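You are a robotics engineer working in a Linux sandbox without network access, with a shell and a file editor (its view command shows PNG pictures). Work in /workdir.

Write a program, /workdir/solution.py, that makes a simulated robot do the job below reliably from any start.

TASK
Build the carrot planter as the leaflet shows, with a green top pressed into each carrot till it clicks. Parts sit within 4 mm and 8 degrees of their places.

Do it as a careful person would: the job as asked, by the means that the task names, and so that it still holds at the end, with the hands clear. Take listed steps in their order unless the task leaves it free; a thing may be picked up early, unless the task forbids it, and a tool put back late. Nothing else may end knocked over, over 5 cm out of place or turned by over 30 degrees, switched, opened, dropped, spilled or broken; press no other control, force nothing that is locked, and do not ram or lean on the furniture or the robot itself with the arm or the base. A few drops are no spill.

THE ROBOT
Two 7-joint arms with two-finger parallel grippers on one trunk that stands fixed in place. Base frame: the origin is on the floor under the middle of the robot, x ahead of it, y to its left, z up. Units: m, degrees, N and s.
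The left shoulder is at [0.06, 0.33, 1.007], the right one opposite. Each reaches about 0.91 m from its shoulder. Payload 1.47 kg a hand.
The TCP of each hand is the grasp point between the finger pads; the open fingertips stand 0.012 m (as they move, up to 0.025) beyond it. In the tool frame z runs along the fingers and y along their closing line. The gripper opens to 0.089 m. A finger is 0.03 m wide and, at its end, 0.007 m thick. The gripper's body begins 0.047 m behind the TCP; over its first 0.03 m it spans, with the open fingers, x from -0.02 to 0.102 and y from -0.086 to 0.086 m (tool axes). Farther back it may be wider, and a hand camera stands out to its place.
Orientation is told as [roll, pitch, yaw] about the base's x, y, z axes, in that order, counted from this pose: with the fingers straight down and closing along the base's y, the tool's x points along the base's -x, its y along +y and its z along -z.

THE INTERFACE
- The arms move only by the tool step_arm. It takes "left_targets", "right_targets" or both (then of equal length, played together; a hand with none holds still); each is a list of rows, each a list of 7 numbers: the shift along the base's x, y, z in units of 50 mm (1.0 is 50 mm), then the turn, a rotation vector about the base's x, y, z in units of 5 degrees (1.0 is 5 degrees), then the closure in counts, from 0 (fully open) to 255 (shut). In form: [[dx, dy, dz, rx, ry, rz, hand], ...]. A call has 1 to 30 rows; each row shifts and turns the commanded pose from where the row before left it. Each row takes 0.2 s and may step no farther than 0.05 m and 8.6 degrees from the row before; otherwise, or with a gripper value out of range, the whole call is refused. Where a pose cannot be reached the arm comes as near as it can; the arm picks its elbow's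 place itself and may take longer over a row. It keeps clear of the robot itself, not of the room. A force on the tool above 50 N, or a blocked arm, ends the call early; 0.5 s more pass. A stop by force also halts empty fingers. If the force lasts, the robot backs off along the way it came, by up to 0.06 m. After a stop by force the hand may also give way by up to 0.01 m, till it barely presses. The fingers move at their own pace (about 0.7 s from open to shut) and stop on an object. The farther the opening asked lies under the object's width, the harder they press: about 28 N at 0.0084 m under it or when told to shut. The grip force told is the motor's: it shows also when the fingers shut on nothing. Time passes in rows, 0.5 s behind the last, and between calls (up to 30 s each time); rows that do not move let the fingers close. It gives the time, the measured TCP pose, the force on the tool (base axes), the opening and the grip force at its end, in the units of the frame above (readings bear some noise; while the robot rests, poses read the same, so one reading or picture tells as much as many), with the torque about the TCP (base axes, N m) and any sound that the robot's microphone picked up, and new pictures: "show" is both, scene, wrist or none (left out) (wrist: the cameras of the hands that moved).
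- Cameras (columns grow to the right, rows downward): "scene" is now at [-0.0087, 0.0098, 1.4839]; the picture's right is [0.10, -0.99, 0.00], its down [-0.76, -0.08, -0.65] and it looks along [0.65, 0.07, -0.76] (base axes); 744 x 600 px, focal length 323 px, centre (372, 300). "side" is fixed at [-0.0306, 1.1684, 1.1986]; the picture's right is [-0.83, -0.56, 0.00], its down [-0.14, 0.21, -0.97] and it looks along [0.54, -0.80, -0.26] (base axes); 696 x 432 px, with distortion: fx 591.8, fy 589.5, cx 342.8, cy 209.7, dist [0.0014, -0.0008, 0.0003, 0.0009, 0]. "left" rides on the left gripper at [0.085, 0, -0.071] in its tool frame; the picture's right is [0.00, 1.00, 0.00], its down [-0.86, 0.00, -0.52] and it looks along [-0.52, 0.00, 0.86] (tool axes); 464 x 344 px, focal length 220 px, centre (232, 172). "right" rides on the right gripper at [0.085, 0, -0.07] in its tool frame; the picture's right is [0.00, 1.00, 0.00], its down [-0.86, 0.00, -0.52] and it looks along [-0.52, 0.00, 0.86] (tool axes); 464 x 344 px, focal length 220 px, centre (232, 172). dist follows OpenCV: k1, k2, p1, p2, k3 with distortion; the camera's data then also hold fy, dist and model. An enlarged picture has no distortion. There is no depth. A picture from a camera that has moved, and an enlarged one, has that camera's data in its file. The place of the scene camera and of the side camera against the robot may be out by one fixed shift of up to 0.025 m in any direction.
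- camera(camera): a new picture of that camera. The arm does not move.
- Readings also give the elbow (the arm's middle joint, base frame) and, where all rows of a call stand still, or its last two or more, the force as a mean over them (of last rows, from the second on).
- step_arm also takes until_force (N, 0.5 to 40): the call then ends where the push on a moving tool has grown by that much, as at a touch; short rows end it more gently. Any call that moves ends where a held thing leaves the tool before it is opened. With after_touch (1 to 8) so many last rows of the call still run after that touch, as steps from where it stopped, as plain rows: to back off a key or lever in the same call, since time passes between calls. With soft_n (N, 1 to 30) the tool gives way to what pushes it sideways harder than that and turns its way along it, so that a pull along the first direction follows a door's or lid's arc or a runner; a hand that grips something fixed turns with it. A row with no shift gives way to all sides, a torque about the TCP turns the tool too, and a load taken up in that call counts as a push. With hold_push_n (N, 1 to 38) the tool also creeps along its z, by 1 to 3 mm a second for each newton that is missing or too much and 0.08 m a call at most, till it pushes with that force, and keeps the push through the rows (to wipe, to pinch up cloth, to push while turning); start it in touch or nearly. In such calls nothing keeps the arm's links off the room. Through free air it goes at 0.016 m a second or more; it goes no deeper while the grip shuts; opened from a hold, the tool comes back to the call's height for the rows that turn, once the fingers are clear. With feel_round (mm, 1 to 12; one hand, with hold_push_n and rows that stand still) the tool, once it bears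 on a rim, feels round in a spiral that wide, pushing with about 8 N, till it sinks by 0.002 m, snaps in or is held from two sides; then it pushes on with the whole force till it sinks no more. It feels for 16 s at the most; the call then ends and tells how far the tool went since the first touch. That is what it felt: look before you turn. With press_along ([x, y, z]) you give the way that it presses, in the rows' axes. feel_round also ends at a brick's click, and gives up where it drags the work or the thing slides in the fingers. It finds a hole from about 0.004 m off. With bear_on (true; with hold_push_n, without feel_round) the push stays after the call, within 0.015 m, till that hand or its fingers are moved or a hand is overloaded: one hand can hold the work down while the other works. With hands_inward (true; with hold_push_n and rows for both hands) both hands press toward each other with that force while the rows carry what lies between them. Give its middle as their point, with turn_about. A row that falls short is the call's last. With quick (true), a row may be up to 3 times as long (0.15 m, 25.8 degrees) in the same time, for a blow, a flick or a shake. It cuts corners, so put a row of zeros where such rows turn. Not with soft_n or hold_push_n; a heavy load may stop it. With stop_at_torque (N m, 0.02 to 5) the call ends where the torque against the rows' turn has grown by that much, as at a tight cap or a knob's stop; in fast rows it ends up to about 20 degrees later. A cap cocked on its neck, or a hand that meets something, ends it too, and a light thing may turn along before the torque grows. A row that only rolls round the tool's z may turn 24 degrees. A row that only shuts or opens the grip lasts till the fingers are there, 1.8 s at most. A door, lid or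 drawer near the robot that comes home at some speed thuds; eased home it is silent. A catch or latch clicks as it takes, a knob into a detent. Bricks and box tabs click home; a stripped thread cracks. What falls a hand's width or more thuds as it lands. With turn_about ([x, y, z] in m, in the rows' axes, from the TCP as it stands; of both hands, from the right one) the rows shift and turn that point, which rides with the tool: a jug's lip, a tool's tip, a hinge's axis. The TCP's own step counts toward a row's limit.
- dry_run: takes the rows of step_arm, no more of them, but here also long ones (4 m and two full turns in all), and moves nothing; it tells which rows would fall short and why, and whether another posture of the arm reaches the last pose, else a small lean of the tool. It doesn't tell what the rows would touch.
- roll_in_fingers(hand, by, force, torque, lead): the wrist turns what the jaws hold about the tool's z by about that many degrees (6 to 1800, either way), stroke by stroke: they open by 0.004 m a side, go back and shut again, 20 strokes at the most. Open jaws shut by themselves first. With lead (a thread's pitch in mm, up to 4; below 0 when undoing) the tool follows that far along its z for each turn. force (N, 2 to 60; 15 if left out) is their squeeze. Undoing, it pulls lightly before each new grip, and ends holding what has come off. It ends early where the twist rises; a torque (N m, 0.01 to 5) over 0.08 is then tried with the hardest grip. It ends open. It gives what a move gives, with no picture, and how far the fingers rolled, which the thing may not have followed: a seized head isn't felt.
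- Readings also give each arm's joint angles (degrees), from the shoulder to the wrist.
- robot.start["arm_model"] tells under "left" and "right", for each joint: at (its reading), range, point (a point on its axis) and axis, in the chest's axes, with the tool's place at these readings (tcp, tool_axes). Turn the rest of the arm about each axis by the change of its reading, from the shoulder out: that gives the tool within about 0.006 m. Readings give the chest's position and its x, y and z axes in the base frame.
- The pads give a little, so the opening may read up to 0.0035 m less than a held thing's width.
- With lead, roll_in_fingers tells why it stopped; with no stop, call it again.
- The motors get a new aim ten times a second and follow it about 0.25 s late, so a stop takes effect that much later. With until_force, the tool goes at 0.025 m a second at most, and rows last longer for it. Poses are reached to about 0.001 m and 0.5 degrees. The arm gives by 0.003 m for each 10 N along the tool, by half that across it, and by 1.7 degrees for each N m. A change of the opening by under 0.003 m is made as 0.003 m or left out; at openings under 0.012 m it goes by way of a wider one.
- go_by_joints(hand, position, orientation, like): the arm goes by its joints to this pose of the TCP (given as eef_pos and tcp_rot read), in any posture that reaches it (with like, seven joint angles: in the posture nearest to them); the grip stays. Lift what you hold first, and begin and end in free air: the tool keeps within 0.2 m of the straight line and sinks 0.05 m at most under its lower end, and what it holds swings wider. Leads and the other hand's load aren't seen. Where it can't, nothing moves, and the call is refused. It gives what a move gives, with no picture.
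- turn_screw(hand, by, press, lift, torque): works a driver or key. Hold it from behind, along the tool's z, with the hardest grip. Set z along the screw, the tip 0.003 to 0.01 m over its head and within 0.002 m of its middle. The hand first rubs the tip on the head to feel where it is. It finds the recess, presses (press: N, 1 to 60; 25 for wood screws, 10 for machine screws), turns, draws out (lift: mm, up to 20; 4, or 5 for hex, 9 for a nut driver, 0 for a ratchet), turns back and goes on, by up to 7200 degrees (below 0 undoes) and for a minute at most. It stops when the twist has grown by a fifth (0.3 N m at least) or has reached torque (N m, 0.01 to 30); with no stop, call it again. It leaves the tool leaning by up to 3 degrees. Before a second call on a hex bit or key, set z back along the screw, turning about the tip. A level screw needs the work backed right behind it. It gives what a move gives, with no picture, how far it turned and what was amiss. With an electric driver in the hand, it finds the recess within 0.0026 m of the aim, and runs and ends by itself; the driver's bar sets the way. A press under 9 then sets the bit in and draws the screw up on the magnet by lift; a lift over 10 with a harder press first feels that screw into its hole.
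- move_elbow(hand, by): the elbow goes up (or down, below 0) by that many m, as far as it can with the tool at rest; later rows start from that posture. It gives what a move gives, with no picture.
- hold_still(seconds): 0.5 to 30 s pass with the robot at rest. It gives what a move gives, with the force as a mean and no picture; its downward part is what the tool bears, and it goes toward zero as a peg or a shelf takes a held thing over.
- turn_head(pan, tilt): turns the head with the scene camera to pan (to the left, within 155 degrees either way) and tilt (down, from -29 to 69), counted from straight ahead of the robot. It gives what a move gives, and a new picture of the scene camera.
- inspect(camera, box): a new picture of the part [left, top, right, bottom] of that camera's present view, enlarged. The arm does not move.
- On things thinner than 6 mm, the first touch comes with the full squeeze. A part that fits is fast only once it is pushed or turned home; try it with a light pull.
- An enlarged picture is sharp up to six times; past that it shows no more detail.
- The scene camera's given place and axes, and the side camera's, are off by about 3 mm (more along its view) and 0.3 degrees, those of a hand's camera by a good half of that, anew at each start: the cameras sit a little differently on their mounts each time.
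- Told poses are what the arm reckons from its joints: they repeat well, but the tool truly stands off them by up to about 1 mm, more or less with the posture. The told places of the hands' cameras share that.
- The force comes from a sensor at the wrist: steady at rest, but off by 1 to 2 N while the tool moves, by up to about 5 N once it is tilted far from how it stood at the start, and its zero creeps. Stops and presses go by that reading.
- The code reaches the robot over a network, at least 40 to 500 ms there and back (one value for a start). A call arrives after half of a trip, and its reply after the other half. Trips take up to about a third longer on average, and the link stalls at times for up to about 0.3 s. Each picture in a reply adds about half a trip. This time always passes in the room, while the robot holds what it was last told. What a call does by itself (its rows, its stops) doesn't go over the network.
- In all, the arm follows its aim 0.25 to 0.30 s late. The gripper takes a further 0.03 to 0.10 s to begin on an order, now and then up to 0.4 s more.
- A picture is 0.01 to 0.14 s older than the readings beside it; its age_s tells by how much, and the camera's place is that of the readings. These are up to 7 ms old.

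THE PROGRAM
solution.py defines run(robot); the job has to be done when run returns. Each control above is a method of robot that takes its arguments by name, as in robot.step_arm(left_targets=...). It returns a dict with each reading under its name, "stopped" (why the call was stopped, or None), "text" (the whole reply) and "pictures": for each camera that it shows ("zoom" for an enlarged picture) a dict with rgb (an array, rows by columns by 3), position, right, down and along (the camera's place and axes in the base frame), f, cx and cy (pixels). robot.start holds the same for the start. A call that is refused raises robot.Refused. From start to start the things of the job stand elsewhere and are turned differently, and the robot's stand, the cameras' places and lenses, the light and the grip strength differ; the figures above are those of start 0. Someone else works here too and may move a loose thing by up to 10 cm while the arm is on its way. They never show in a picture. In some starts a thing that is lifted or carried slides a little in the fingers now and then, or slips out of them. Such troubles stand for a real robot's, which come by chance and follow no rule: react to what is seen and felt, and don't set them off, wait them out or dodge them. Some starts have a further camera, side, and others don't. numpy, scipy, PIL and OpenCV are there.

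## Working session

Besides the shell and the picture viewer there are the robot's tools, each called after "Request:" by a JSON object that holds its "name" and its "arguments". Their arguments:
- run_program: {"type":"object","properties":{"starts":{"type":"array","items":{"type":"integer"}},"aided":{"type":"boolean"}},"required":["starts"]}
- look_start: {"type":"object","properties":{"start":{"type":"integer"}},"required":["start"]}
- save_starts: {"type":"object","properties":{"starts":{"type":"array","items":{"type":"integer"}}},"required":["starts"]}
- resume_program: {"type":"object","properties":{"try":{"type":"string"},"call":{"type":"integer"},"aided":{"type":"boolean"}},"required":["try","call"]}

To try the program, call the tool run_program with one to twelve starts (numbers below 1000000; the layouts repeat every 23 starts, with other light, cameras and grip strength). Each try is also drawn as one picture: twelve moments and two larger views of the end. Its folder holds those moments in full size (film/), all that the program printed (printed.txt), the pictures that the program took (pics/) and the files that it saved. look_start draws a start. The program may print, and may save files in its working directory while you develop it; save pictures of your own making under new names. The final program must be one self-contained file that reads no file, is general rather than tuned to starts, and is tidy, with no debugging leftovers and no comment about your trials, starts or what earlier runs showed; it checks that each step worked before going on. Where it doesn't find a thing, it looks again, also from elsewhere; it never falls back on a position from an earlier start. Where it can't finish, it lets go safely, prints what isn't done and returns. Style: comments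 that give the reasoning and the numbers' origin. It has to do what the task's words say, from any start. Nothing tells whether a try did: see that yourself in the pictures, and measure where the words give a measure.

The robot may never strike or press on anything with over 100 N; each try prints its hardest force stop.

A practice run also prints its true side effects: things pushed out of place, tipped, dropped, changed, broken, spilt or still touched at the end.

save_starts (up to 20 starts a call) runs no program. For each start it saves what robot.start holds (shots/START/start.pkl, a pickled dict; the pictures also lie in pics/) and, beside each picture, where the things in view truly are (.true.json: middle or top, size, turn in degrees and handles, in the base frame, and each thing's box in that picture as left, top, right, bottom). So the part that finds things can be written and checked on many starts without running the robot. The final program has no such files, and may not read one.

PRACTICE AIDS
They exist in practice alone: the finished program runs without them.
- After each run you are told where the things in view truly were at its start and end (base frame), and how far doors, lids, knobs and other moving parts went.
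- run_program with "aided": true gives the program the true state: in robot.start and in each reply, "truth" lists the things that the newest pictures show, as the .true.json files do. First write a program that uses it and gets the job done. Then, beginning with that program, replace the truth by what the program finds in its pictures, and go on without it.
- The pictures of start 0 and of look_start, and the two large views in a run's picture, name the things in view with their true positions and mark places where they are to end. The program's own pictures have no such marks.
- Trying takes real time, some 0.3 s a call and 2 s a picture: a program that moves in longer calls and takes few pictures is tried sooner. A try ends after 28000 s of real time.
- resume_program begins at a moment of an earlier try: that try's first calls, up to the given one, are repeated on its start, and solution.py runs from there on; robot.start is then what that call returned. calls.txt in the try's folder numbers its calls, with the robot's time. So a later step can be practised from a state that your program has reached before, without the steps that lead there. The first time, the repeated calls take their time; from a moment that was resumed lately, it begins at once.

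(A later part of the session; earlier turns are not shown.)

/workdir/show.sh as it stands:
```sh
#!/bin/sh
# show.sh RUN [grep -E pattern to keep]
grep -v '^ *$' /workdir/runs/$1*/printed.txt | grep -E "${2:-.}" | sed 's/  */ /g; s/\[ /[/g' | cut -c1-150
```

```bash
cd /workdir && cat src/40_vision.py
```

```text
# ----------------------------------------------------------------------------------------------------------
# Seeing: shapes are laid over the edges in the pictures
# ----------------------------------------------------------------------------------------------------------

def spread(shift, degrees):
    """Covariance of a pose correction, from its standard deviations."""
    return np.diag(np.concatenate([np.ones(3) * shift, np.ones(3) * np.radians(degrees)]) ** 2)


class View:
    """A picture with its camera's pose (x right, y down, z ahead) and the solids of room and robot."""

    def __init__(self, picture, T, cover, balance=1.0):
        self.rgb = cv2.GaussianBlur(np.asarray(picture["rgb"] * balance, np.float32), (0, 0), 0.8) + 1
        self.f, self.centre = picture["f"], np.array([picture["cx"], picture["cy"]])
        self.size = np.array(self.rgb.shape[1::-1])
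        self.T, self.cover = T, cover

    @property
    def eye(self):
        return self.T[:3, 3]

    def project(self, points):
        """Pixels of the points, and how many pixels a millimetre makes at each."""
        local = (points - self.eye) @ self.T[:3, :3]
        scale = self.f / np.maximum(local[..., 2], 1.0)
        return self.centre + local[..., :2] * scale[..., None], scale

    def sparse(self):
        """Every other pixel: colours, rays, and how far each gets to room or robot, table, mat and wood."""
        pixels = grid(*[np.arange(1, size, 2) for size in self.size])
        rays = unit((pixels.reshape(-1, 2) - self.centre) / self.f @ self.T[:3, :2].T + self.T[:3, 2])
        groups = [self.cover] + np.split(KIT.solids, [1, 2])
        return self.sample(pixels), rays, [first_hit(self.eye, rays, group) for group in groups]

    def holds(self, pixels):
        return np.all((pixels > 4) & (pixels < self.size - 4), -1)

    def shows(self, points, solids):
        return self.holds(self.project(points)[0]) & ~hidden(points, self.eye, np.concatenate([solids, self.cover]))

    def sample(self, grid):
        """Colours at a grid of pixel places, red first. Pixel centres lie at the halves."""
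        colours = cv2.remap(self.rgb, (grid - 0.5).astype(np.float32), None, cv2.INTER_LINEAR,
                            borderMode=cv2.BORDER_REPLICATE)
        return np.moveaxis(colours, -1, 0)


def outlines(view, shape, T):
    """For each convex piece, the corners on its outline and their pixels."""
    for piece in shape.pieces:
        points = apply(T, piece)
        pixels = view.project(points)[0]
        order = cv2.convexHull(pixels.astype(np.float32), returnPoints=False)[:, 0]
        yield points[order], pixels[order]


def expected_edges(view, shape, T, solids):
    """Points where the view should show an edge of the shape, the edges' normals, and which are outline."""
    marks = shape.marks @ T[:3, :3].T
    marks[:, 0] += T[:3, 3]
    marks = marks[np.sum(unit(view.eye - marks[:, 0]) * marks[:, 2], 1) > 0.2]
    points, tangents = [marks[:, 0]], [marks[:, 1]]
    loops = list(outlines(view, shape, T))
    for loop, pixels in loops:
        lengths = np.linalg.norm(np.roll(pixels, -1, 0) - pixels, axis=1) + 1e-9
        ends = np.cumsum(lengths)
        arc = np.arange(2, ends[-1], max(4, 1.2 * view.project(loop)[1].mean(), ends[-1] / 240))
        i = np.searchsorted(ends, arc)
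        sides = (np.roll(loop, -1, 0) - loop)[i]
        along = loop[i] + sides * (1 - (ends[i] - arc) / lengths[i])[:, None]
        outer, spots = np.ones(len(i), bool), view.project(along)[0]
        for _, other in loops:
            if other is not pixels:
                normals = unit((np.roll(other, -1, 0) - other)[:, ::-1] * (1, -1))
                outer &= (spots @ normals.T - np.sum(other * normals, 1)).max(1) > 1.5
        points.append(along[outer])
        tangents.append(unit(sides[outer]))
    points, tangents = np.vstack(points), np.vstack(tangents)
    seen = np.flatnonzero(view.shows(points, solids))
    seen = seen[::len(seen) // 700 + 1]
    direction = view.project(points[seen] + 0.1 * tangents[seen])[0] - view.project(points[seen])[0]
    return points[seen], unit(direction[:, ::-1] * (1, -1)), seen >= len(marks)


def found_edges(view, pixels, normals, reach, colour, coloured):
    """The strongest colour steps across each expected edge: their offsets in pixels and strengths (0 to 1).

    `coloured` tells, from 0 to 1, how far a step has to lead out of the given colour in order to count.
    """
    offsets = np.arange(-reach - 4, reach + 4.1, 0.5)
    grid = pixels[:, None] + offsets[:, None] * normals[:, None]
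    sideways = (normals[:, ::-1] * (1, -1))[:, None]
    profile = sum(view.sample(grid + k * sideways) for k in (-1.5, 0, 1.5)) / 3
    step = np.linalg.norm(np.roll(profile, -2, 2) - np.roll(profile, 2, 2), axis=0)
    grain = 3 + 1.5 * np.percentile(step, 30)
    before, after = np.roll(step, 1, 1), np.roll(step, -1, 1)
    strength = ((step >= before) & (step > after)) * np.maximum(0, 1 - grain / (step + 1e-6))
    if np.any(coloured):
        member = colour(*profile)
        inside = np.maximum(np.roll(member, 4, 1), np.roll(member, 8, 1))
        outside = np.minimum(np.roll(member, -4, 1), np.roll(member, -8, 1))
        strength *= 1 - coloured[:, None] * (1 - ramp(inside - outside, 0, 0.6))
    strength[:, np.abs(offsets) > reach] = 0
    exact = offsets + 0.25 * (before - after) / np.minimum(before - 2 * step + after, -1e-3)
    best = np.argsort(-strength, 1)[:, :int(3 + reach / 8)]
    return np.take_along_axis(exact, best, 1), np.take_along_axis(strength, best, 1)


def fit(shape, T, views, solids, prior, pivot=None, doubt=None, rounds=3):
    """Moves a shape from T until its edges lie on those in the views.

    `prior` is the covariance of the correction about `pivot`, and `doubt` how widely to search, if that is
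    less. Since a neighbouring edge is easily taken for the right one, many first guesses are followed and
    the one that explains the most edges wins. Returns the pose, its covariance, and the share of the
    expected edges that were found.
    """
    pivot = apply(T, shape.middle) if pivot is None else pivot
    doubt = prior if doubt is None else doubt
    stiffness, total, share, covariance = inv(prior), np.zeros(6), 0.0, prior
    # Orange and green stand out against everything; white is also the leaflet's colour.
    trust = {CARROT: 1.0, TOP: 1.0, SIDE_PANEL: 0.4, END_PANEL: 0.4}.get(shape, 0.0)
    for _ in range(rounds):
        slopes, offsets, strengths, noise = [], [], [], []
        for view in views:
            points, normals, outline = expected_edges(view, shape, T, solids)
            if len(points) < 6:
                continue
            pixels, scale = view.project(points)
            depthwise = -np.sum(normals * (pixels - view.centre), 1) / view.f
            shift = scale[:, None] * np.column_stack([normals, depthwise]) @ view.T[:3, :3].T
            slope = np.hstack([shift, np.cross(points - pivot, shift)])
            reach = int(np.clip(4 + 3 * np.sqrt(np.sum(slope @ doubt * slope, 1)).mean(), 5, 72))
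            offset, strength = found_edges(view, pixels, normals, reach, trust and shape.colours[0], trust * outline)
            padding = ((0, 0), (0, 12 - offset.shape[1]))
            slopes.append(slope)
            offsets.append(np.pad(offset, padding))
            strengths.append(np.pad(strength, padding))
            noise.append(np.hypot(0.7, 0.2 * scale))
        if not slopes:
            return T, covariance, 0.0
        slope, offset, strength, noise = map(np.concatenate, (slopes, offsets, strengths, noise))
        used = max(1, np.count_nonzero(strength.any(0)))
        offset, strength = offset[:, :used], strength[:, :used]
        play = np.sqrt(np.sum(slope @ doubt * slope, 1))
        count = int(np.clip(8 * np.mean(play / noise), 4, 80))
        steps = np.random.default_rng(0).normal(size=(count, 6)) @ np.linalg.cholesky(doubt).T
        steps[0] = 0
        for narrowing in (0.7, 0.5, 0.35, 0.25, 0.15, 0.08, 0.03, 0, 0):
            width = np.hypot(narrowing * play, noise)
            miss = offset - (steps @ slope.T)[..., None]
            match = strength / (1 + (miss / width[:, None]) ** 2 / 3) ** 2
            nearest = match.argmax(2)[..., None]
            miss, match = (np.take_along_axis(a, nearest, 2)[..., 0] for a in (miss, match))
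            # Neighbouring points err together, so each counts for a third of a measurement.
            weight = match / width ** 2 / 3
            normal = (slope.T * weight[:, None]) @ slope + stiffness
            pull = (weight * miss) @ slope - (total + steps) @ stiffness
            steps += np.linalg.solve(normal, pull[..., None])[..., 0]
        best = np.argmax(match.sum(1) - 0.5 * np.sum((total + steps) @ stiffness * (total + steps), 1))
        T = pose(pivot) @ nudge(steps[best]) @ pose(-pivot) @ T
        pivot, total = pivot + steps[best, :3], total + steps[best]
        covariance, share = inv(normal[best]), np.mean(match[best] > 0.2)
        doubt = doubt / (25 if share > 0.6 else 3) + covariance
    return T, covariance, share


class Calibration:
    """Where the robot stands in the kit's frame and how its cameras sit, as one Kalman filter.

    The starting errors are the stated ones: up to 25 mm for the scene camera, about 2 mm for the hands'.
    """

    def __init__(self):
        # Only the mat's height is taken as known; the kit is searched for all around this point.
        self.base = inv(pose((650, 60, 748)))
        self.mounts = {camera: np.eye(4) for camera in CAMERAS}
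        sizes = [spread((200, 200, 3), (0.03, 0.03, 20)), spread(12, 0.4), spread(2, 0.2), spread(2, 0.2)]
        self.covariance = np.diag(np.concatenate([np.diag(size) for size in sizes]))
        self.wood = {camera: WOOD[None] for camera in CAMERAS}

    def balance(self, camera):
        """The gains that give the kit's wood its usual colour, leaving out what was overexposed."""
        seen = self.wood[camera]
        return WOOD / np.median(seen[seen[:, 0] <= max(250, np.percentile(seen[:, 0], 15))], 0)

    def learn_colour(self, camera, view, solids):
        spots = np.vstack([RANDOM.uniform((x - a, y - b, z), (x + a, y + b, z), (int(a * b / 30), 3))
                           for x, y, a, b, z in BLOCKS])
        colours, before = view.sample(view.project(spots)[0][None])[:, 0].T, self.balance(camera)
        self.wood[camera] = np.vstack([self.wood[camera], colours[view.shows(spots, solids)] / before])
        view.rgb *= self.balance(camera) / before

    def camera_pose(self, camera, picture):
        told = pose(1000 * np.array(picture["position"]), axes(picture["along"], picture["right"]))
        return self.base @ told @ self.mounts[camera]

    def register(self, camera, view, solids, learn=False, doubt=None):
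        """Corrects the view's pose by the kit's edges in it and returns the share of them that was found.

        With `learn` the filter takes the correction in.
        """
        effect = np.zeros((6, 24))
        effect[:, :6] = np.eye(6)
        effect[:3, 3:6] = np.cross(np.eye(3), view.eye).T
        i = 6 + 6 * CAMERAS.index(camera)
        effect[:, i:i + 6] = np.kron(np.eye(2), view.T[:3, :3])
        # An arm stands off its told pose by up to 1 mm, differently in each posture.
        prior = effect @ self.covariance @ effect.T + (spread(0.3, 0.03) if camera == "scene" else spread(0.5, 0.08))
        seen, covariance, share = fit(KIT, np.eye(4), [view], solids, prior, view.eye, doubt, 4 if learn else 2)
        if share > 0.5:
            corrected = inv(seen) @ view.T
            change = np.concatenate([corrected[:3, 3] - view.eye, Rotation.from_matrix(seen[:3, :3].T).as_rotvec()])
            view.T = corrected
            if learn:
                self.learn_colour(camera, view, solids)
                gain = self.covariance @ effect.T @ inv(prior)
                self.covariance = self.covariance - gain @ (prior - covariance) @ gain.T
                steps = (gain @ change).reshape(4, 6)
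                self.base = nudge(steps[0]) @ self.base
                for name, step in zip(CAMERAS, steps[1:]):
                    self.mounts[name] = self.mounts[name] @ nudge(step)
        return share


def grid(xs, ys):
    return np.stack(np.meshgrid(xs, ys), -1)


def find_mat(view):
    """The kit's rough pose, from the pattern that the bluish mat makes among the wood."""
    plane = np.pad(grid(np.arange(-600, 500, 4.0), np.arange(-900, 900, 4.0)), ((0, 0), (0, 0), (0, 1)))
    r, _, b = view.sample(view.project(plane)[0])
    bluish = np.clip(6 * (b - r) / (b + r + 10) + 0.3, -1, 1)
    bluish *= view.shows(plane.reshape(-1, 3), ROOM[:0]).reshape(bluish.shape)
    window, results = plane[90:-90, 55:-70], []
    for yaw in range(-25, 26):
        local = window.reshape(-1, 3) @ rot(EZ, yaw)
        mat, table = (np.all(np.abs(local[:, :2] - s[:2, 3]) < s[:2, 4], 1) for s in (MAT, TABLE))
        mat[mat] = ~hidden(local[mat], view.eye @ rot(EZ, yaw), KIT.solids)
        pattern = (2.0 * mat - table).reshape(window.shape[:2])
        scores = cv2.matchTemplate(bluish.astype(np.float32), pattern.astype(np.float32), cv2.TM_CCORR_NORMED)
        row, column = np.unravel_index(scores.argmax(), scores.shape)
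        results.append((pose(plane[row, column] - window[0, 0], rot(EZ, yaw)), scores.max()))
    return max(results, key=lambda result: result[1])[0]


def find_leaflet(view):
    """The leaflet's pose behind the mat: about where the picture is paler inside its rim than outside."""
    sheets = [apply(LEAN, [(0, y * (210 + out), z) for y, z in ((-1, 200), (-1, 5 - out), (1, 5 - out), (1, 200))])
              for out in (-5, 5)]
    rims = np.array([np.linspace(sheet[:-1], sheet[1:], 25).reshape(-1, 3) for sheet in sheets])
    spots = np.pad(grid(np.arange(80, 190, 3), np.arange(-150, 150, 3)), ((0, 0), (0, 0), (0, 1))).reshape(-1, 3)
    results = []
    for yaw in range(-15, 16):
        r, _, b = view.sample(view.project(spots[:, None] + TABLE_Z * EZ + rims.reshape(-1, 3) @ rot(EZ, -yaw))[0])
        scores = np.clip(np.subtract(*np.split(b / r, 2, 1)), 0, 0.15).mean(1)
        results.append((pose(spots[scores.argmax()] + TABLE_Z * EZ, rot(EZ, yaw)), scores.max()))
    rough = max(results, key=lambda result: result[1])[0]
    return fit(LEAFLET, rough, [view], KIT.solids, spread((7, 7, 0.01), (0.01, 0.01, 1.5)), rough[:3, 3])[0]


def colour_weight(colour, colours, behind):
    """What each pixel says for (up to 1) or against (down to -1) a thing of some colour.

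    `behind` numbers what the pixel would show otherwise: room or robot, table, mat, wood, then other parts.
    The colour counts for nothing before the first of these, nor before whatever mostly has it anyway.
    """
    member, telling = colour(*colours), 1
    usual = np.bincount(behind.ravel(), member.ravel(), 3) / np.maximum(np.bincount(behind.ravel(), None, 3), 1)
    usual[0] = 1
    if colour is black:
        # Shadows on the mat are black too. The sign's lettering belongs to its face, and from afar makes it grey.
        member, usual[2], telling = cv2.morphologyEx(member, cv2.MORPH_CLOSE, np.ones((5, 5))), 1, wooden(*colours)
    if colour is white:
        # White in deep shade takes on the colour of the wood around it.
        telling = 1 - shade(*colours)
    return member * ramp(usual[behind], 0.6, 0.25) - (1 - member) * telling


class Evidence:
    """What the colours in some views say for or against a kind of part at any pose, given the other parts."""

    def __init__(self, kind, views, others):
        self.kind, self.maps, spots = kind, [], [np.zeros((0, 4))]
        for view in views:
            colours, rays, depths = view.sparse
            depths = np.array(depths + [first_hit(view.eye, rays, solids) for solids in others])
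            behind, depth = depths.argmin(0), depths.min(0)
            # The mat's rim is as brown as the table.
            behind = (behind - (behind == 2) * (view.eye[2] + depth * rays[:, 2] < -0.5)).reshape(colours[0].shape)
            weights = np.array([colour_weight(colour, colours, behind) for colour in kind.colours])
            stress = 1
            if kind in (CARROT, TOP):
                # Where two carrots or tops touch, the rim of their patch tells more than its inside.
                inside = cv2.GaussianBlur(kind.colours[0](*colours), (0, 0), 1.5 * view.f / np.median(depth))
                stress = 1.6 - 1.2 * inside * (weights > 0)
            self.maps.append((view, np.float32([weights, weights * stress]), depth.reshape(behind.shape)))
            for coat, weight in enumerate(weights):
                sure = np.flatnonzero(cv2.erode(weight, np.ones((3, 3))) > 0.3)
                sure = sure[RANDOM.random(len(sure)) < (depth[sure] / view.f) ** 2]
                points = view.eye + rays[sure] * (depth[sure] - RANDOM.exponential(25, len(sure)))[:, None]
                spots.append(np.column_stack([points, np.full(len(sure), coat)]))
        self.spots = np.vstack(spots)

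    def votes(self, points, coats, normals=None, rim=False):
        """The evidence at each point, summed over the views that have it in sight, and the most it could be."""
        total, most = np.zeros((2, *points.shape[:-1]))
        for view, weights, depth in self.maps:
            pixels, toward = view.project(points)[0], view.eye - points
            seen = view.holds(pixels)
            if seen.any():
                distance = np.sqrt(np.einsum("...i,...i", toward, toward))
                column, row = np.moveaxis(np.clip(pixels, 0, view.size - 2).astype(int) // 2, -1, 0)
                seen &= distance < depth[row, column] + 3
                if normals is not None:
                    seen = seen * np.maximum(np.einsum("...i,...i", normals, toward), 0) / distance
                total, most = total + seen * weights[int(rim), coats, row, column], most + seen
        return total, most

    def weigh(self, poses, rim=False):
        """The same for the part at each pose, summed over its surface."""
        points, normals = (rows @ poses[..., :3, :3].swapaxes(-1, -2) for rows in self.kind.skin)
        if white in self.kind.colours:
            # A face that looks down or to the back wall takes on the table's colour.
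            normals *= (normals @ (EZ - EX) > 0)[..., None]
        return np.sum(self.votes(points + poses[..., None, :3, 3], self.kind.coats, normals, rim), -1)

    def score(self, poses, leniency):
        """The evidence, less a price for reaching into the table or hovering above it.

        Rough guesses need some `leniency`, or they would lose against those that are out of sight.
        """
        points = self.kind.points @ poses[..., :3, :3].swapaxes(-1, -2) + poses[..., None, :3, 3]
        lowest = np.min(points[..., 2] - ground(points), -1)
        total, most = self.weigh(poses, True)
        return total + leniency * most - np.where(lowest < 0, -2 * lowest, 0.15 * lowest)

    def distinct(self, poses, scores, count):
        """The best poses, without those whose two ends lie close to a better one's."""
        poses = poses[np.argsort(-scores)[:4 * count]]
        ends = np.hstack([poses[:, :3, 3], poses[:, :3, 3] + poses[:, :3, :3] @ (2 * self.kind.middle)])
        return poses[~np.tril(cdist(ends, ends) < 12, -1).any(1)][:count]

    def guesses(self):
        """A few likely poses: random ones at coloured spots, bettered by ever smaller random steps.

        The spots around them are used up, so that another call looks elsewhere.
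        """
        kind, count = self.kind, 2500
        if len(self.spots) < 5:
            return []
        R = rot(EZ, RANDOM.uniform(0, 360, count)) @ RANDOM.choice(kind.rests, count)
        points, coats = self.spots[:, :3], self.spots[:, 3].astype(int)
        odds = 2 ** self.votes(points, coats)[0].clip(max=2)
        chosen = RANDOM.choice(len(odds), count, p=odds / odds.sum())
        centres = np.array([kind.skin[0][kind.coats == coat].mean(0) for coat in range(len(kind.colours))])
        poses = pose(points[chosen], R) @ pose(-centres[coats[chosen]])
        scores = self.score(poses, 0.8)
        for count, size in zip(np.geomspace(120, 16, 16).astype(int), np.geomspace(9, 1, 16)):
            poses = self.distinct(poses, scores, count)
            steps = RANDOM.normal(size=(len(poses) * 12, 2, 3)) * size * RANDOM.random((len(poses) * 12, 2, 1))
            steps[::12] = 0
            turns = Rotation.from_rotvec(steps[:, 1] * 2 / min(kind.radius, 60)).as_matrix()
            poses = poses[:, None] @ kind.at(kind.middle + steps[:, 0], turns).reshape(-1, 12, 4, 4)
            scores = self.score(poses, 0.09 * size)
            poses, scores = poses[np.arange(len(poses)), scores.argmax(1)], scores.max(1)
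        poses = self.distinct(poses, scores, 6)
        self.spots = self.spots[cdist(points, np.vstack([apply(T, centres) for T in poses])).min(1) > 35]
        return poses


def ground(points, margin=0):
    """The height of mat or table under the points, with the mat taken to be wider by a margin."""
    return np.where(np.all(np.abs(points[..., :2] - MAT[:2, 3]) < MAT[:2, 4] + margin, -1), 0, TABLE_Z)


def search(kind, views, others, hints):
    """The pose of a part of this kind that is none of the others (given by their solids), or None.

    The `hints` are tried first. Both the edges and the colours have to agree; of the sign's two colours only
    one stands out at a time.
    """
    evidence, solids = Evidence(kind, views, others), np.concatenate([KIT.solids, *others])
    best, found, prior = 0.0, None, spread((6, 6, 3), 10)
    # On the table's wood only the edges tell on which side of the sign's board the stem is, so both are tried.
    turns = [np.eye(4), pose(212 * EZ, rot(EX, 180))] if kind is SIGN else [np.eye(4)]
    for guesses in itertools.chain([hints], (evidence.guesses() for _ in range(4))):
        for guess in guesses:
            rough, _, share = fit(kind, guess, views, solids, prior, doubt=spread(2, 120 / kind.radius))
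            for turn in turns if share > 0.35 else ():
                T, _, share = fit(kind, rough @ turn, views, solids, prior, doubt=spread(kind.radius / 30, 1))
                total, most = evidence.weigh(T)
                merit = share if kind is SIGN else total * share
                if share > 0.55 and total > max(5 / share, 0.25 * most / len(kind.colours)) and merit > best:
                    best, found = merit, T
        if found is not None:
            break
    return found
```

```bash
cd /workdir && cat src/30_models.py; cat dev/ed.py; cat dev/c33.py
```

```text
# ----------------------------------------------------------------------------------------------------------
# The kit and its parts. All sizes were measured in enlarged pictures taken from several sides.
# ----------------------------------------------------------------------------------------------------------

def rectangle(x, y, half_x, half_y, z):
    return np.array([(x + a * half_x, y + b * half_y, z) for a, b in ((-1, -1), (1, -1), (1, 1), (-1, 1))], float)


def circle(x, y, radius, z, corners=20):
    a = np.arange(corners) * 2 * np.pi / corners
    return np.column_stack([x + radius * np.cos(a), y + radius * np.sin(a), np.full(corners, z)])


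def turned(profile):
    """Corners of a convex lathe shape, from its (z, radius) pairs."""
    return np.vstack([circle(0, 0, radius, z, 32) for z, radius in profile])


def slab(outline, half_x):
    """Corners of a flat convex piece, from its (y, z) outline."""
    return np.array([(x, y, z) for y, z in outline for x in (-half_x, half_x)], float)


def corners(solid):
    return apply(solid[:, :4], np.array(list(itertools.product((-1, 1), repeat=3))) * solid[:3, 4])


def surface(pieces, count):
    """Random points on the outside of convex pieces, and their normals."""
    hulls = [ConvexHull(piece) for piece in pieces]
    triangles = np.vstack([hull.points[hull.simplices] for hull in hulls])
    areas = np.linalg.norm(np.cross(*np.diff(triangles, axis=1).swapaxes(0, 1)), axis=1)
    chosen = RANDOM.choice(len(areas), count, p=areas / areas.sum())
    points = np.einsum("ni,nij->nj", RANDOM.dirichlet(np.ones(3), count), triangles[chosen])
    normals = np.vstack([hull.equations[:, :3] for hull in hulls])[chosen]
    outside = np.all([((points + 0.3 * normals) @ hull.equations[:, :3].T + hull.equations[:, 3]).max(1) > 0
                      for hull in hulls], 0)
    return points[outside], normals[outside]


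def evenly(rows, count):
    """So many of the rows, each as far as can be from those before."""
    chosen, distance = [0], np.inf
    while len(chosen) < count:
        distance = np.minimum(distance, np.linalg.norm(rows - rows[chosen[-1]], axis=1))
        chosen.append(distance.argmax())
    return rows[chosen]


class Shape:
    """A thing as solids (to keep clear of), convex pieces (its outline) and closed lines on its faces."""

    def __init__(self, solids, pieces, lines):
        self.solids, self.pieces = np.array(solids), pieces
        marks = []
        for line, facing in lines:
            for a, b in zip(line, np.roll(line, -1, 0)):
                length = np.linalg.norm(b - a)
                count = max(1, int(length / (2.5 if length < 40 else 7)))
                marks += [(a + (b - a) * (i + 0.5) / count, unit(b - a), facing) for i in range(count)]
        self.marks = np.array(marks, float).reshape(-1, 3, 3)


TABLE_Z, BASE_Z, POST_Z, SOCKET_Z, RACK_Z = -8.0, 16.0, 82.0, 40.0, 10.0
MIDDLE_Y, SOCKET_Y = 20.0, -147.0
HOLE_YS = 42.0 * np.arange(-2, 3)
TABLE = box((-295, 560), (-625, 625), (-70, TABLE_Z))
MAT = box((-245, 85), (-410, 410), (-30, 0))
# Fixed blocks as (x, y, half x, half y, top): the base, its socket for the sign, the racks of the side and end
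# panels, the sign's stand, and the two blocks with spare holes for tops and carrots.
BLOCKS = [(0, 0, 50, 175, BASE_Z), (0, SOCKET_Y, 13.9, 13.9, SOCKET_Z), (-115, 0, 34.7, 125.3, RACK_Z),
          (-130, 290, 15.7, 72.2, RACK_Z), (45, -290, 17.7, 17.7, 22), (-77.5, -305, 50.4, 77.9, 12),
          (7.5, 305, 55, 82.4, 32)]


def kit_shape():
    solids = [TABLE, MAT] + [box((x - a, x + a), (y - b, y + b), (-20, z)) for x, y, a, b, z in BLOCKS]
    lines = [rectangle(*sizes) for sizes in BLOCKS + [(-80, 0, 165, 410, 0), (0, SOCKET_Y, 5.6, 5.6, SOCKET_Z)]]
    lines += [circle(0, MIDDLE_Y + y, 6.05, BASE_Z) for y in HOLE_YS]
    for (x, y, _, _, z), radius in zip(BLOCKS[-2:], (3.9, 10.55)):
        lines += [circle(x + 32.5 * (-1) ** i, y + 30 * i, radius, z) for i in range(-2, 3)]
    post = [(15, 112), (22.35, 112), (22.35, 117.1), (29.65, 117.1), (29.65, 112), (37, 112), (37, 134), (15, 134),
            (15, 126.65), (20.05, 126.65), (20.05, 119.35), (15, 119.35)]
    for a, b in itertools.product((-1, 1), repeat=2):
        solids.append(block((26 * a, MIDDLE_Y + 123 * b, POST_Z / 2), (11, 11, POST_Z / 2)))
        lines.append(np.array([(a * x, MIDDLE_Y + b * y, POST_Z) for x, y in post]))
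    solids += [box((-232, -172), (y - 5, y + 5), (0, 12)) for y in (-105, 105)]
    return Shape(solids, [], [(line, EZ) for line in lines])


KIT = kit_shape()
# The leaflet is an A3 card with a printed frame. It leans back on a prop; its origin is on the table below it.
LEAN = pose(R=rot(EY, 30))
LEAFLET = Shape([*placed(LEAN, box((-1.5, 10), (-212, 212), (3, 310))[None]),
                 box((3, 185), (-212, 212), (-5, 4)), box((90, 185), (-150, 150), (0, 150))], [],
                [(apply(LEAN, [(0, -y, low), (0, y, low), (0, y, high), (0, -y, high)]), -LEAN[:3, 0])
                 for y, low, high in ((210, 6.5, 306.5), (201, 14, 275))])
# The table stands in a corner, with a second table on its left.
ROOM = np.array([box((-2000, 1000), (-900, -606), (-800, 2000)), box((540, 900), (-900, 2000), (-800, 2000)),
                 box((-80, 560), (625, 2000), (-70, 10)), box((-80, 560), (800, 2000), (0, 120))])


def ramp(value, low, high):
    return np.clip((value - low) / (high - low), 0, 1)


# Colour classes, from 0 to 1. Each camera is first balanced so that the kit's wood reads as WOOD.
WOOD = np.array([175, 147, 103])


def orange(r, g, b):
    """Shaded wood is nearly as saturated as a carrot, but yellower; an overexposed carrot is yellower too."""
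    return ramp(g / r - 0.15 * ramp(g, 100, 140), 0.66, 0.58) * ramp(b / g, 0.56, 0.44) * ramp(r, 45, 75)


def green(r, g, b):
    return ramp(g / (np.maximum(r, b) + 3), 1.15, 1.4)


def white(r, g, b):
    """Bluer than the table, brighter and less blue than the mat."""
    return ramp(b / r, 0.74, 0.82) * ramp(b / r - r / 500, 0.88, 0.78) * ramp(r, 65, 95)


def shade(r, g, b):
    return ramp(r, 105, 80) * ramp(b / r, 1, 0.9)


def brown(r, g, b):
    """The soil board is duller than a carrot, and redder in hue (0.5 to 0.65) than the wood (up to 0.42)."""
    return ramp((r - g) / np.maximum(r - b, 1), 0.42, 0.48) * ramp(r - b, 6, 14) * ramp(r - b, 100, 80)


def black(r, g, b):
    return ramp(np.maximum(r, np.maximum(g, b)), 60, 35)


def wooden(r, g, b):
    return ramp(b / r, 0.8, 0.7) * ramp(r, 40, 60) * ramp(np.abs(g / r - 0.8), 0.22, 0.14)


class Kind(Shape):
    """A sort of part. Its frame is the kit's when it is built in, with the origin at the middle of its foot.

    `same` are the turns about its middle that leave it looking the same, `rests` the ways it may lie about,
    and `paint` tells which of the `colours` a point of its surface has, or -1 where there is a hole.
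    """

    def __init__(self, name, colours, solids, pieces, lines, same, rests, paint=lambda x, y, z: 0 * x):
        super().__init__(solids, pieces, lines)
        self.name, self.colours, self.rests = name, colours, np.array(rests)
        self.corners = np.vstack(pieces)
        self.middle = EZ * self.corners[:, 2].max() / 2
        self.radius = np.linalg.norm(self.corners - self.middle, axis=1).max()
        self.same = [pose(self.middle - R @ self.middle, R) for R in [np.eye(3)] + same]
        points, normals = surface(pieces, 6000)
        self.points = evenly(points, 40)
        # Patches of the surface: their middles, their normals scaled by their areas, and their colours.
        samples = np.column_stack([points, 5 * normals, 1000 * paint(*points.T)])[paint(*points.T) >= 0]
        patches, labels = kmeans2(samples, evenly(samples, 140), minit="matrix")
        middles, normals, areas = patches[:, :3], patches[:, 3:6] / 5, 160 * np.bincount(labels) / len(labels)
        self.skin = middles - 0.5 * normals, normals * areas[:, None]
        self.coats = np.round(patches[:, 6] / 1000).astype(int)

    def at(self, middle, R):
        return pose(middle - R @ self.middle, R)


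def panel_kind(name, half, rests):
    """A white board, 6 by 54 mm in section, whose edges are chamfered by 1.5 mm at the top and the foot."""
    rims = [rectangle(0, 0, 3 - cut, half - cut, z) for cut, z in ((1.2, 0), (0, 1.5), (0, 52.5), (1.2, 54))]
    faces = [(np.array([(3 * x, y, z) for y, z in ((-half, 1.5), (half, 1.5), (half, 52.5), (-half, 52.5))]), x * EX)
             for x in (-1, 1)]
    return Kind(name, [white], [box((-3, 3), (-half, half), (0, 54))], [np.vstack(rims)], faces, HALF_TURNS, rests)


def soil_kind():
    solids = [box((-29, 29), (-111.1, 111.1), (0, 8)), box((-14, 14), (-129, 129), (0, 8))]
    side = np.array([(14, -129), (14, -111.1), (29, -111.1), (29, 111.1), (14, 111.1), (14, 129)])
    lines = [(line, facing) for z, facing in ((0, -EZ), (8, EZ))
             for line in [np.column_stack([np.vstack([side, -side]), np.full(12, z)])]
             + [circle(0, y, 14.75, z, 24) for y in HOLE_YS]]
    return Kind("soil board", [brown], solids, [corners(s) for s in solids], lines, HALF_TURNS, [UPRIGHT, FLAT],
                lambda x, y, z: -1 * (np.hypot(x, y - HOLE_YS[:, None]).min(0) < 15))


def carrot_kind():
    heights, radii = np.transpose(CARROT_PROFILE)
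    solids = [block(z * EZ, (0, 0, 2), np.interp(z, heights, radii)) for z in (5, 13, 22, 32, 43, 55, 68, 82)]
    solids.append(block(93 * EZ, (4.5, 4.5, 0), 7))
    crown = [(circle(0, 0, radius, 100), EZ) for radius in (3.8, radii[-1])]
    return Kind("carrot", [orange], solids, [turned(CARROT_PROFILE)], crown, [], [rot(EY, 85), UPRIGHT, rot(EY, 180)])


def top_kind():
    side = np.array([(0, 13), (5.3, 13), (9.2, 20), (13.2, 30), (15.4, 39), (16, 45), (15.3, 49), (13.6, 50.6),
                     (11.5, 49.7), (8.5, 46.3), (5.4, 41.5), (0, 28)])
    middle = np.array([(5.3, 13), (5.4, 41.5), (4.3, 50), (2.7, 56), (1.2, 59.3), (0, 60)])
    leaves = [side, side * (-1, 1), np.vstack([middle, middle * (-1, 1)])]
    pieces = [turned([(0, 2.6), (1, 3.5), (10, 3.5)]), turned([(10, 7), (13, 7)])] + [slab(leaf, 4) for leaf in leaves]
    solids = [rod(3.5 * EZ, 10 * EZ, 3.5), block(11.5 * EZ, (5, 5, 0), 1.8), box((-4, 4), (-4.5, 4.5), (13, 60))]
    solids += [block((0, 7.6 * y, 32.5), (2, 2.6, 16.5), 2, rot(EX, -17 * y)) for y in (-1, 1)]
    return Kind("top", [green], solids, pieces, [], HALF_TURNS[2:], [rot(EY, 93), UPRIGHT, rot(EX, 74)])


def sign_kind():
    solids = [box((-5, 5), (-5, 5), (0, 86)), box((-5, 5), (-36, 36), (85, 127))]
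    faces = [(np.array([(5 * x, y, z) for y, z in ((-33, 88), (33, 88), (33, 124), (-33, 124))]), x * EX)
             for x in (-1, 1)]
    return Kind("sign", [wooden, black], solids, [corners(s) for s in solids], faces, HALF_TURNS[2:], [FLAT, UPRIGHT],
                lambda x, y, z: (np.abs(y) < 33) & (np.abs(z - 106) < 18))


HALF_TURNS = [rot(axis, 180) for axis in np.eye(3)]
UPRIGHT, FLAT = np.eye(3), rot(EY, 90)
CARROT_PROFILE = [(0, 2.3), (1.2, 3.2), (8, 5), (17, 6.95), (25, 8.45), (35, 10.05), (45, 11.4), (55, 12.55),
                  (65, 13.4), (75, 14.05), (83, 14.4), (88, 14.5), (92, 14.1), (95, 13.35), (98, 11.9), (100, 9.9)]
SIDE_PANEL = panel_kind("side panel", 116, [UPRIGHT, FLAT])
END_PANEL = panel_kind("end panel", 19.4, [UPRIGHT, FLAT, rot(EX, 30), rot(EX, 60), rot(EX, 90)])
SOIL, CARROT, TOP, SIGN = soil_kind(), carrot_kind(), top_kind(), sign_kind()

# Where the parts belong, in the leaflet's order. A carrot's tip ends 8 mm down a hole of the base.
PLACES = {SIDE_PANEL: [pose((x, MIDDLE_Y, BASE_Z)) for x in (26, -26)],
          END_PANEL: [pose((0, MIDDLE_Y + y, BASE_Z), rot(EZ, 90)) for y in (-123, 123)],
          SOIL: [pose((0, MIDDLE_Y, BASE_Z + 54))],
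          CARROT: [pose((0, MIDDLE_Y + y, 8)) for y in HOLE_YS],
          TOP: [pose((0, MIDDLE_Y + y, 98)) for y in HOLE_YS],
          SIGN: [pose((0, SOCKET_Y, BASE_Z))]}
# The slots of the racks. They are looked at first, and count only if the pictures show the part there.
SLOTS = {SIDE_PANEL: [(-92, 0, 0), (-138, 0, 0)], END_PANEL: [(-130, 250, 0), (-130, 330, 0)],
         SOIL: [(-202.3, 0, 12)], SIGN: [(45, -290, 0)]}


def sub(p,old,new):
    import glob; p=glob.glob(f'/workdir/src/{p}*')[0] if '/' not in p else p
    s=open(p).read(); assert s.count(old)==1,(p,s.count(old),old); open(p,'w').write(s.replace(old,new))
def span(p,a,b,new):
    import glob; p=glob.glob(f'/workdir/src/{p}*')[0]
    s=open(p).read(); i=s.index(a); j=s.index(b,i) if b else len(s); open(p,'w').write(s[:i]+new+s[j:])
# regression: search in recorded surveys
from du import *
import sol
def surveys(r):
    L,D=load_run(r); out=[];cur=[]
    for d in D:
        c=L[d['n']-1][0]
        if c=='camera' and d['n']>4: cur.append(d)
        elif cur and c=='inspect' and d['camera']=='scene':
            cur.append(d)
            if sum(x['camera']=='scene' for x in cur)==3: out.append(cur);cur=[]
        else: cur=[]
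    return L,out
def truths(L,ds,kind):
    P=[]
    for d in ds:
        th=L[d['n']-1][2].get('truth') or []
        for t in (th['things'] if isinstance(th,dict) else th):
            if NAMES.get(t['name']) is kind: P.append(apply(ds[-1]['base'],1000*np.array(t['centre'])))
    return np.array(P)
if __name__=='__main__':
  kind=KINDS[sys.argv[1]]
  for r in sys.argv[2:]:
    L,S=surveys(r); print(r,end=' ')
    for ds in S:
        V=[run_view(d) for d in ds]; P=truths(L,ds,kind)
        others=[placed(T,KINDS[n].solids) for n,T in ds[-1]['parts'] if T is not None and n!=kind.name]
        t=time.time(); T=search(kind,V,others,[])
        if T is None: print(f"[{ds[-1]['n']} NONE {P[0].round() if len(P) else ''}]",end=' ');continue
        tot,most=Evidence(kind,V,others).weigh(T); sh=fit(kind,T,V,np.concatenate([KIT.solids,*others]),spread(.3,.3))[2]
        print(f"[{ds[-1]['n']} z{apply(T,kind.middle)[2]:.0f} e{np.linalg.norm(P-apply(T,kind.middle),axis=1).min():.1f} {tot:.0f}/{most:.0f} s{sh:.2f} {time.time()-t:.0f}s]",end=' ',flush=True)
    print()
```

```bash
cd /workdir && cat dev/du.py | head -80; ./show.sh 028_start47 "top|Setback" | tail -60 | cut -c1-190
```

```text
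import pickle,glob,time,json,sys
from util import loadpic,montage,truth
from sol import *
np.set_printoptions(precision=2,suppress=True,linewidth=170)
def robot_solids(B,r):
    S=[]
    for h in HANDS:
        F=B@link_frames(h,np.array(r[h+'_joint angles']))
        S+=[placed(T,s) for T,s in zip(F,LINKS[h]+[hand_solids(r[h+'_opening']*1000)])]
    return np.concatenate(S)
def start_views(s):
    st=pickle.load(open(f'/workdir/shots/{s}/start.pkl','rb')); c=Calibration()
    mk=lambda n:View(st['pictures'][n],c.camera_pose(n,st['pictures'][n]),robot_solids(c.base,st))
    K,sc=find_mat(mk('scene')),0; c.base=inv(K)@c.base; V={};sh=[sc]
    for n in c.CAMERAS:
        V[n]=mk(n); sh.append(c.register(n,V[n],KIT.solids,True,spread(7,0.6) if n=='scene' else None))
    return c,V,np.array(sh)
def overlay(view,items,solids=KIT.solids,s=1):
    im=cv2.resize(np.clip(view.rgb,0,255).astype(np.uint8),None,fx=s,fy=s,interpolation=cv2.INTER_CUBIC)
    for shape,T in items:
        for u,v in view.project(expected_edges(view,shape,T,solids)[0])[0]*s: im[int(v):int(v)+1+(s>1),int(u):int(u)+1+(s>1)]=(255,0,255) if shape is not KIT else (0,255,255)
    return im
def cal_views():
    from util import calpics
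    G,K=calpics(); K=K.copy(); K[:3,3]*=1000; V={}
    names=pickle.load(open('/workdir/dev/groups7.pkl','rb'))
    for g,ns in zip(G,names):
        for p,n in zip(g,ns):
            T=pose(1000*p['position'],axes(p['along'],p['right']))
            i=int(n.split('/')[-1][:3])
            V[i]=View(p,T,placed(T@inv(CAMERA_ON_HAND),hand_solids(88.8)) if i<115 else ROOM[:0])
    return V,inv(K)
KINDS={k.name:k for k in (SIDE_PANEL,END_PANEL,SOIL,CARROT,TOP,SIGN)}
NAMES={'carrot top':TOP,'long side panel':SIDE_PANEL,'short end panel':END_PANEL,'soil board':SOIL,'garden sign':SIGN,'wooden carrot':CARROT}
def rundir(r): return sorted(glob.glob(f'/workdir/runs/{r}' if '_' in r else f'/workdir/runs/{r}_*'))[0]
def room(s): return np.concatenate([ROOM,placed(pickle.load(open('/workdir/dev/leaflets2.pkl','rb'))[s],LEAFLET.solids)])
def load_run(r):
    L,D=pickle.load(open(rundir(r)+'/log.pkl','rb'))
    fs=sorted([f for f in glob.glob(rundir(r)+'/pics/*.png') if '/000_' not in f],key=lambda f:int(f.split('/')[-1].split('_')[0]))
    ns=[i+1 for i,l in enumerate(L) if l[0] in('turn_head','camera','inspect')]
    for d in D:
        if 'picture' not in d: d['file']=fs[ns.index(d['n'])]
        if int(r[:3])<18: d['robot_solids']=np.concatenate([d['robot_solids'],room(int(rundir(r).split('start')[1])%23)])
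    return L,D
def run_view(d):
    p=d.get('picture') or loadpic(d['file'])
    if isinstance(p['rgb'],bytes): p=dict(p,rgb=cv2.imdecode(np.frombuffer(p['rgb'],np.uint8),1)[...,::-1])
    v=View(p,d['T'],d['robot_solids'],d['balance']); v.d=d; return v
def label(im,t):
    im=np.ascontiguousarray(im); cv2.putText(im,str(t),(4,16),0,0.55,(255,0,0),2); return im
def small(v,items=(),w=464):
    return label(cv2.resize(overlay(v,items),(w,w*3//4),interpolation=cv2.INTER_AREA),v.d['n'])
import types
def state(run,n):
    S=pickle.load(open(rundir(run)+'/states.pkl','rb'));s=S[n];parts=[]
    for d in s['parts']:
        parts.append(Part(KINDS[d['kind']],None));vars(parts[-1]).update(dict(d,kind=KINDS[d['kind']]))
    for p in parts:
        if p.place is not None: p.place=min(PLACES[p.kind],key=lambda T:difference(T,p.place)[0])
    L=pickle.load(open(rundir(run)+'/log.pkl','rb'))[0]
    r=[l[2] for l in L[:n] if 'left_eef_pos' in l[2]] or [l[2] for l in L[::-1] if 'left_eef_pos' in l[2]]
    rig=Rig(types.SimpleNamespace(start=dict(r[-1],pictures=S['lenses'])),parts)
    rig.room=s['room'] if int(run[:3])>27 else room(int(rundir(run).split('start')[1])%23);vars(rig.calibration).update(s['cal']);rig.held={h:(parts[i],seat) for h,(i,seat) in s['held'].items()}
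    return rig
390 ASIDE top [-152. -306. 6.] r w60 d3.5 o0 tilt 3>3 az16 slide 0 cost 11.8 766.8
 [397] seen 2v 107/107 top [-150.8 -335.4 6.9] tilt 92.6 share 0.96 moved [0.2 0.2 -0.2] [0.2 0.1 0.3] err [-0.66 0.21 -1.36] 93
 [413] laid top [-136.7 -171.5 7.5] tilt 93.0 share 1.00 moved [0. 0. 0.] [0. 0. 0.] err [-0.94 0.6 -0.91] 93
413 top [-165. -180. 6.] r w32 d3.5 o0 tilt 3>90 az-15 slide 0 cost 10.1 816.4
 [418] seen 2v 79/80 top [-136.9 -171.6 7.5] tilt 92.9 share 0.92 moved [-0.2 -0.1 -0. ] [0.5 0.2 0. ] err [-1.18 0.5 -0.9 ] 93
 [430] in hand 3v 1 top [-0.2 19.5 135.4] tilt 0.7 share 0.69 moved [-0.2 -0.2 0.1] [0. 0.4 -1.1] err [-0.39 0.23 -0.35] 1
 [434] in hand 3v 1 top [-0.5 19.6 111.6] tilt 0.4 share 0.66 moved [0.2 -0.2 0.4] [-0.2 -0.1 -0.1] err [0.14 0.4 -0.15] 0
 [442] seen 3v 32/117 top [0.1 19. 99.5] tilt 0.1 share 0.97 moved [0.3 -0.2 1.5] [-0. -0.1 -0.4] err [-0.42 -0.3 -0.34] 0
 [463] seen 3v 61/93 top [-0.1 19.1 98.6] tilt 0.2 share 0.96 moved [-0.2 0.1 -0.9] [-0.2 -0. 15.1] err [-0.61 -0.13 -0.2 ] 0
463 ASIDE top [-9. -347. 8.] r w3 d3.0 o-6 tilt 9>3 az16 slide 0 cost 17.6 897.3
 [467] seen 2v 53/53 top [-20.5 -320.2 11.2] tilt 97.5 share 0.71 moved [0.6 0.1 -0. ] [0.4 0.2 -0.5] err [-0.39 -0.73 0.49] 93
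Setback: the jaws haven't closed well on the top
501 ASIDE top [-9. -347. 8.] r w3 d3.0 o-6 tilt 10>3 az16 slide 0 cost 19.0 965.6
 [506] seen 2v 61/61 top [-21.1 -320.3 12. ] tilt 98.2 share 0.60 moved [-0.1 -0.1 -0.1] [0.2 0. 0.6] err [-0.52 -0.69 0.95] 93
Setback: the jaws haven't closed well on the top
539 ASIDE top [-9. -347. 8.] r w3 d3.0 o-6 tilt 10>3 az16 slide 0 cost 19.8 1037.9
 [543] seen 2v 62/62 top [-20.9 -320.3 11.8] tilt 97.9 share 0.61 moved [-0.1 -0.1 -0.2] [0.3 -0.1 0.7] err [-0.26 -0.82 1.02] 93
Setback: the jaws haven't closed well on the top
 [578] stock top [97. -319. 2.] [92. -297. 50.]
578 ASIDE top [-8. -348. 7.] r w3 d3.0 o-6 tilt 10>3 az16 slide 0 cost 24.8 1109.4
 [583] seen 2v 66/67 top [-19.1 -319.8 11.1] tilt 97.5 share 0.77 moved [0.6 0.8 -0. ] [0.1 -0.9 -1.3] err [0.51 -0.83 0.47] 93
Setback: the jaws haven't closed well on the top
 [617] stock top [92. -297. 50.] [97. -319. 3.]
617 ASIDE top [-9. -347. 8.] r w3 d3.0 o-11 tilt 10>3 az16 slide 0 cost 24.5 1193.5
 [621] seen 2v 56/58 top [-19.3 -319. 10.8] tilt 96.3 share 0.62 moved [0.5 0.5 -0.2] [0.2 -0.3 -0.3] err [0.05 -0.24 0.87] 93
Setback: the jaws haven't closed well on the top
659 ASIDE top [-8. -348. 7.] r w3 d3.0 o-6 tilt 9>3 az16 slide 0 cost 24.6 1275.2
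 [664] seen 2v 55/55 top [-21.1 -321.1 11.7] tilt 97.9 share 0.67 moved [-0.1 0.7 0.4] [0.3 -0. -0.4] err [-0.96 -0.34 0.98] 93
Setback: the jaws haven't closed well on the top
699 ASIDE top [-8. -348. 8.] r w3 d3.0 o-6 tilt 9>3 az16 slide 0 cost 26.4 1350.0
 [704] seen 2v 56/56 top [-21.1 -321.3 11.9] tilt 98.2 share 0.62 moved [0.4 0.3 0. ] [0.2 -0.1 -0.6] err [-0.86 -0.45 0.9 ] 93
Setback: the jaws haven't closed well on the top
```

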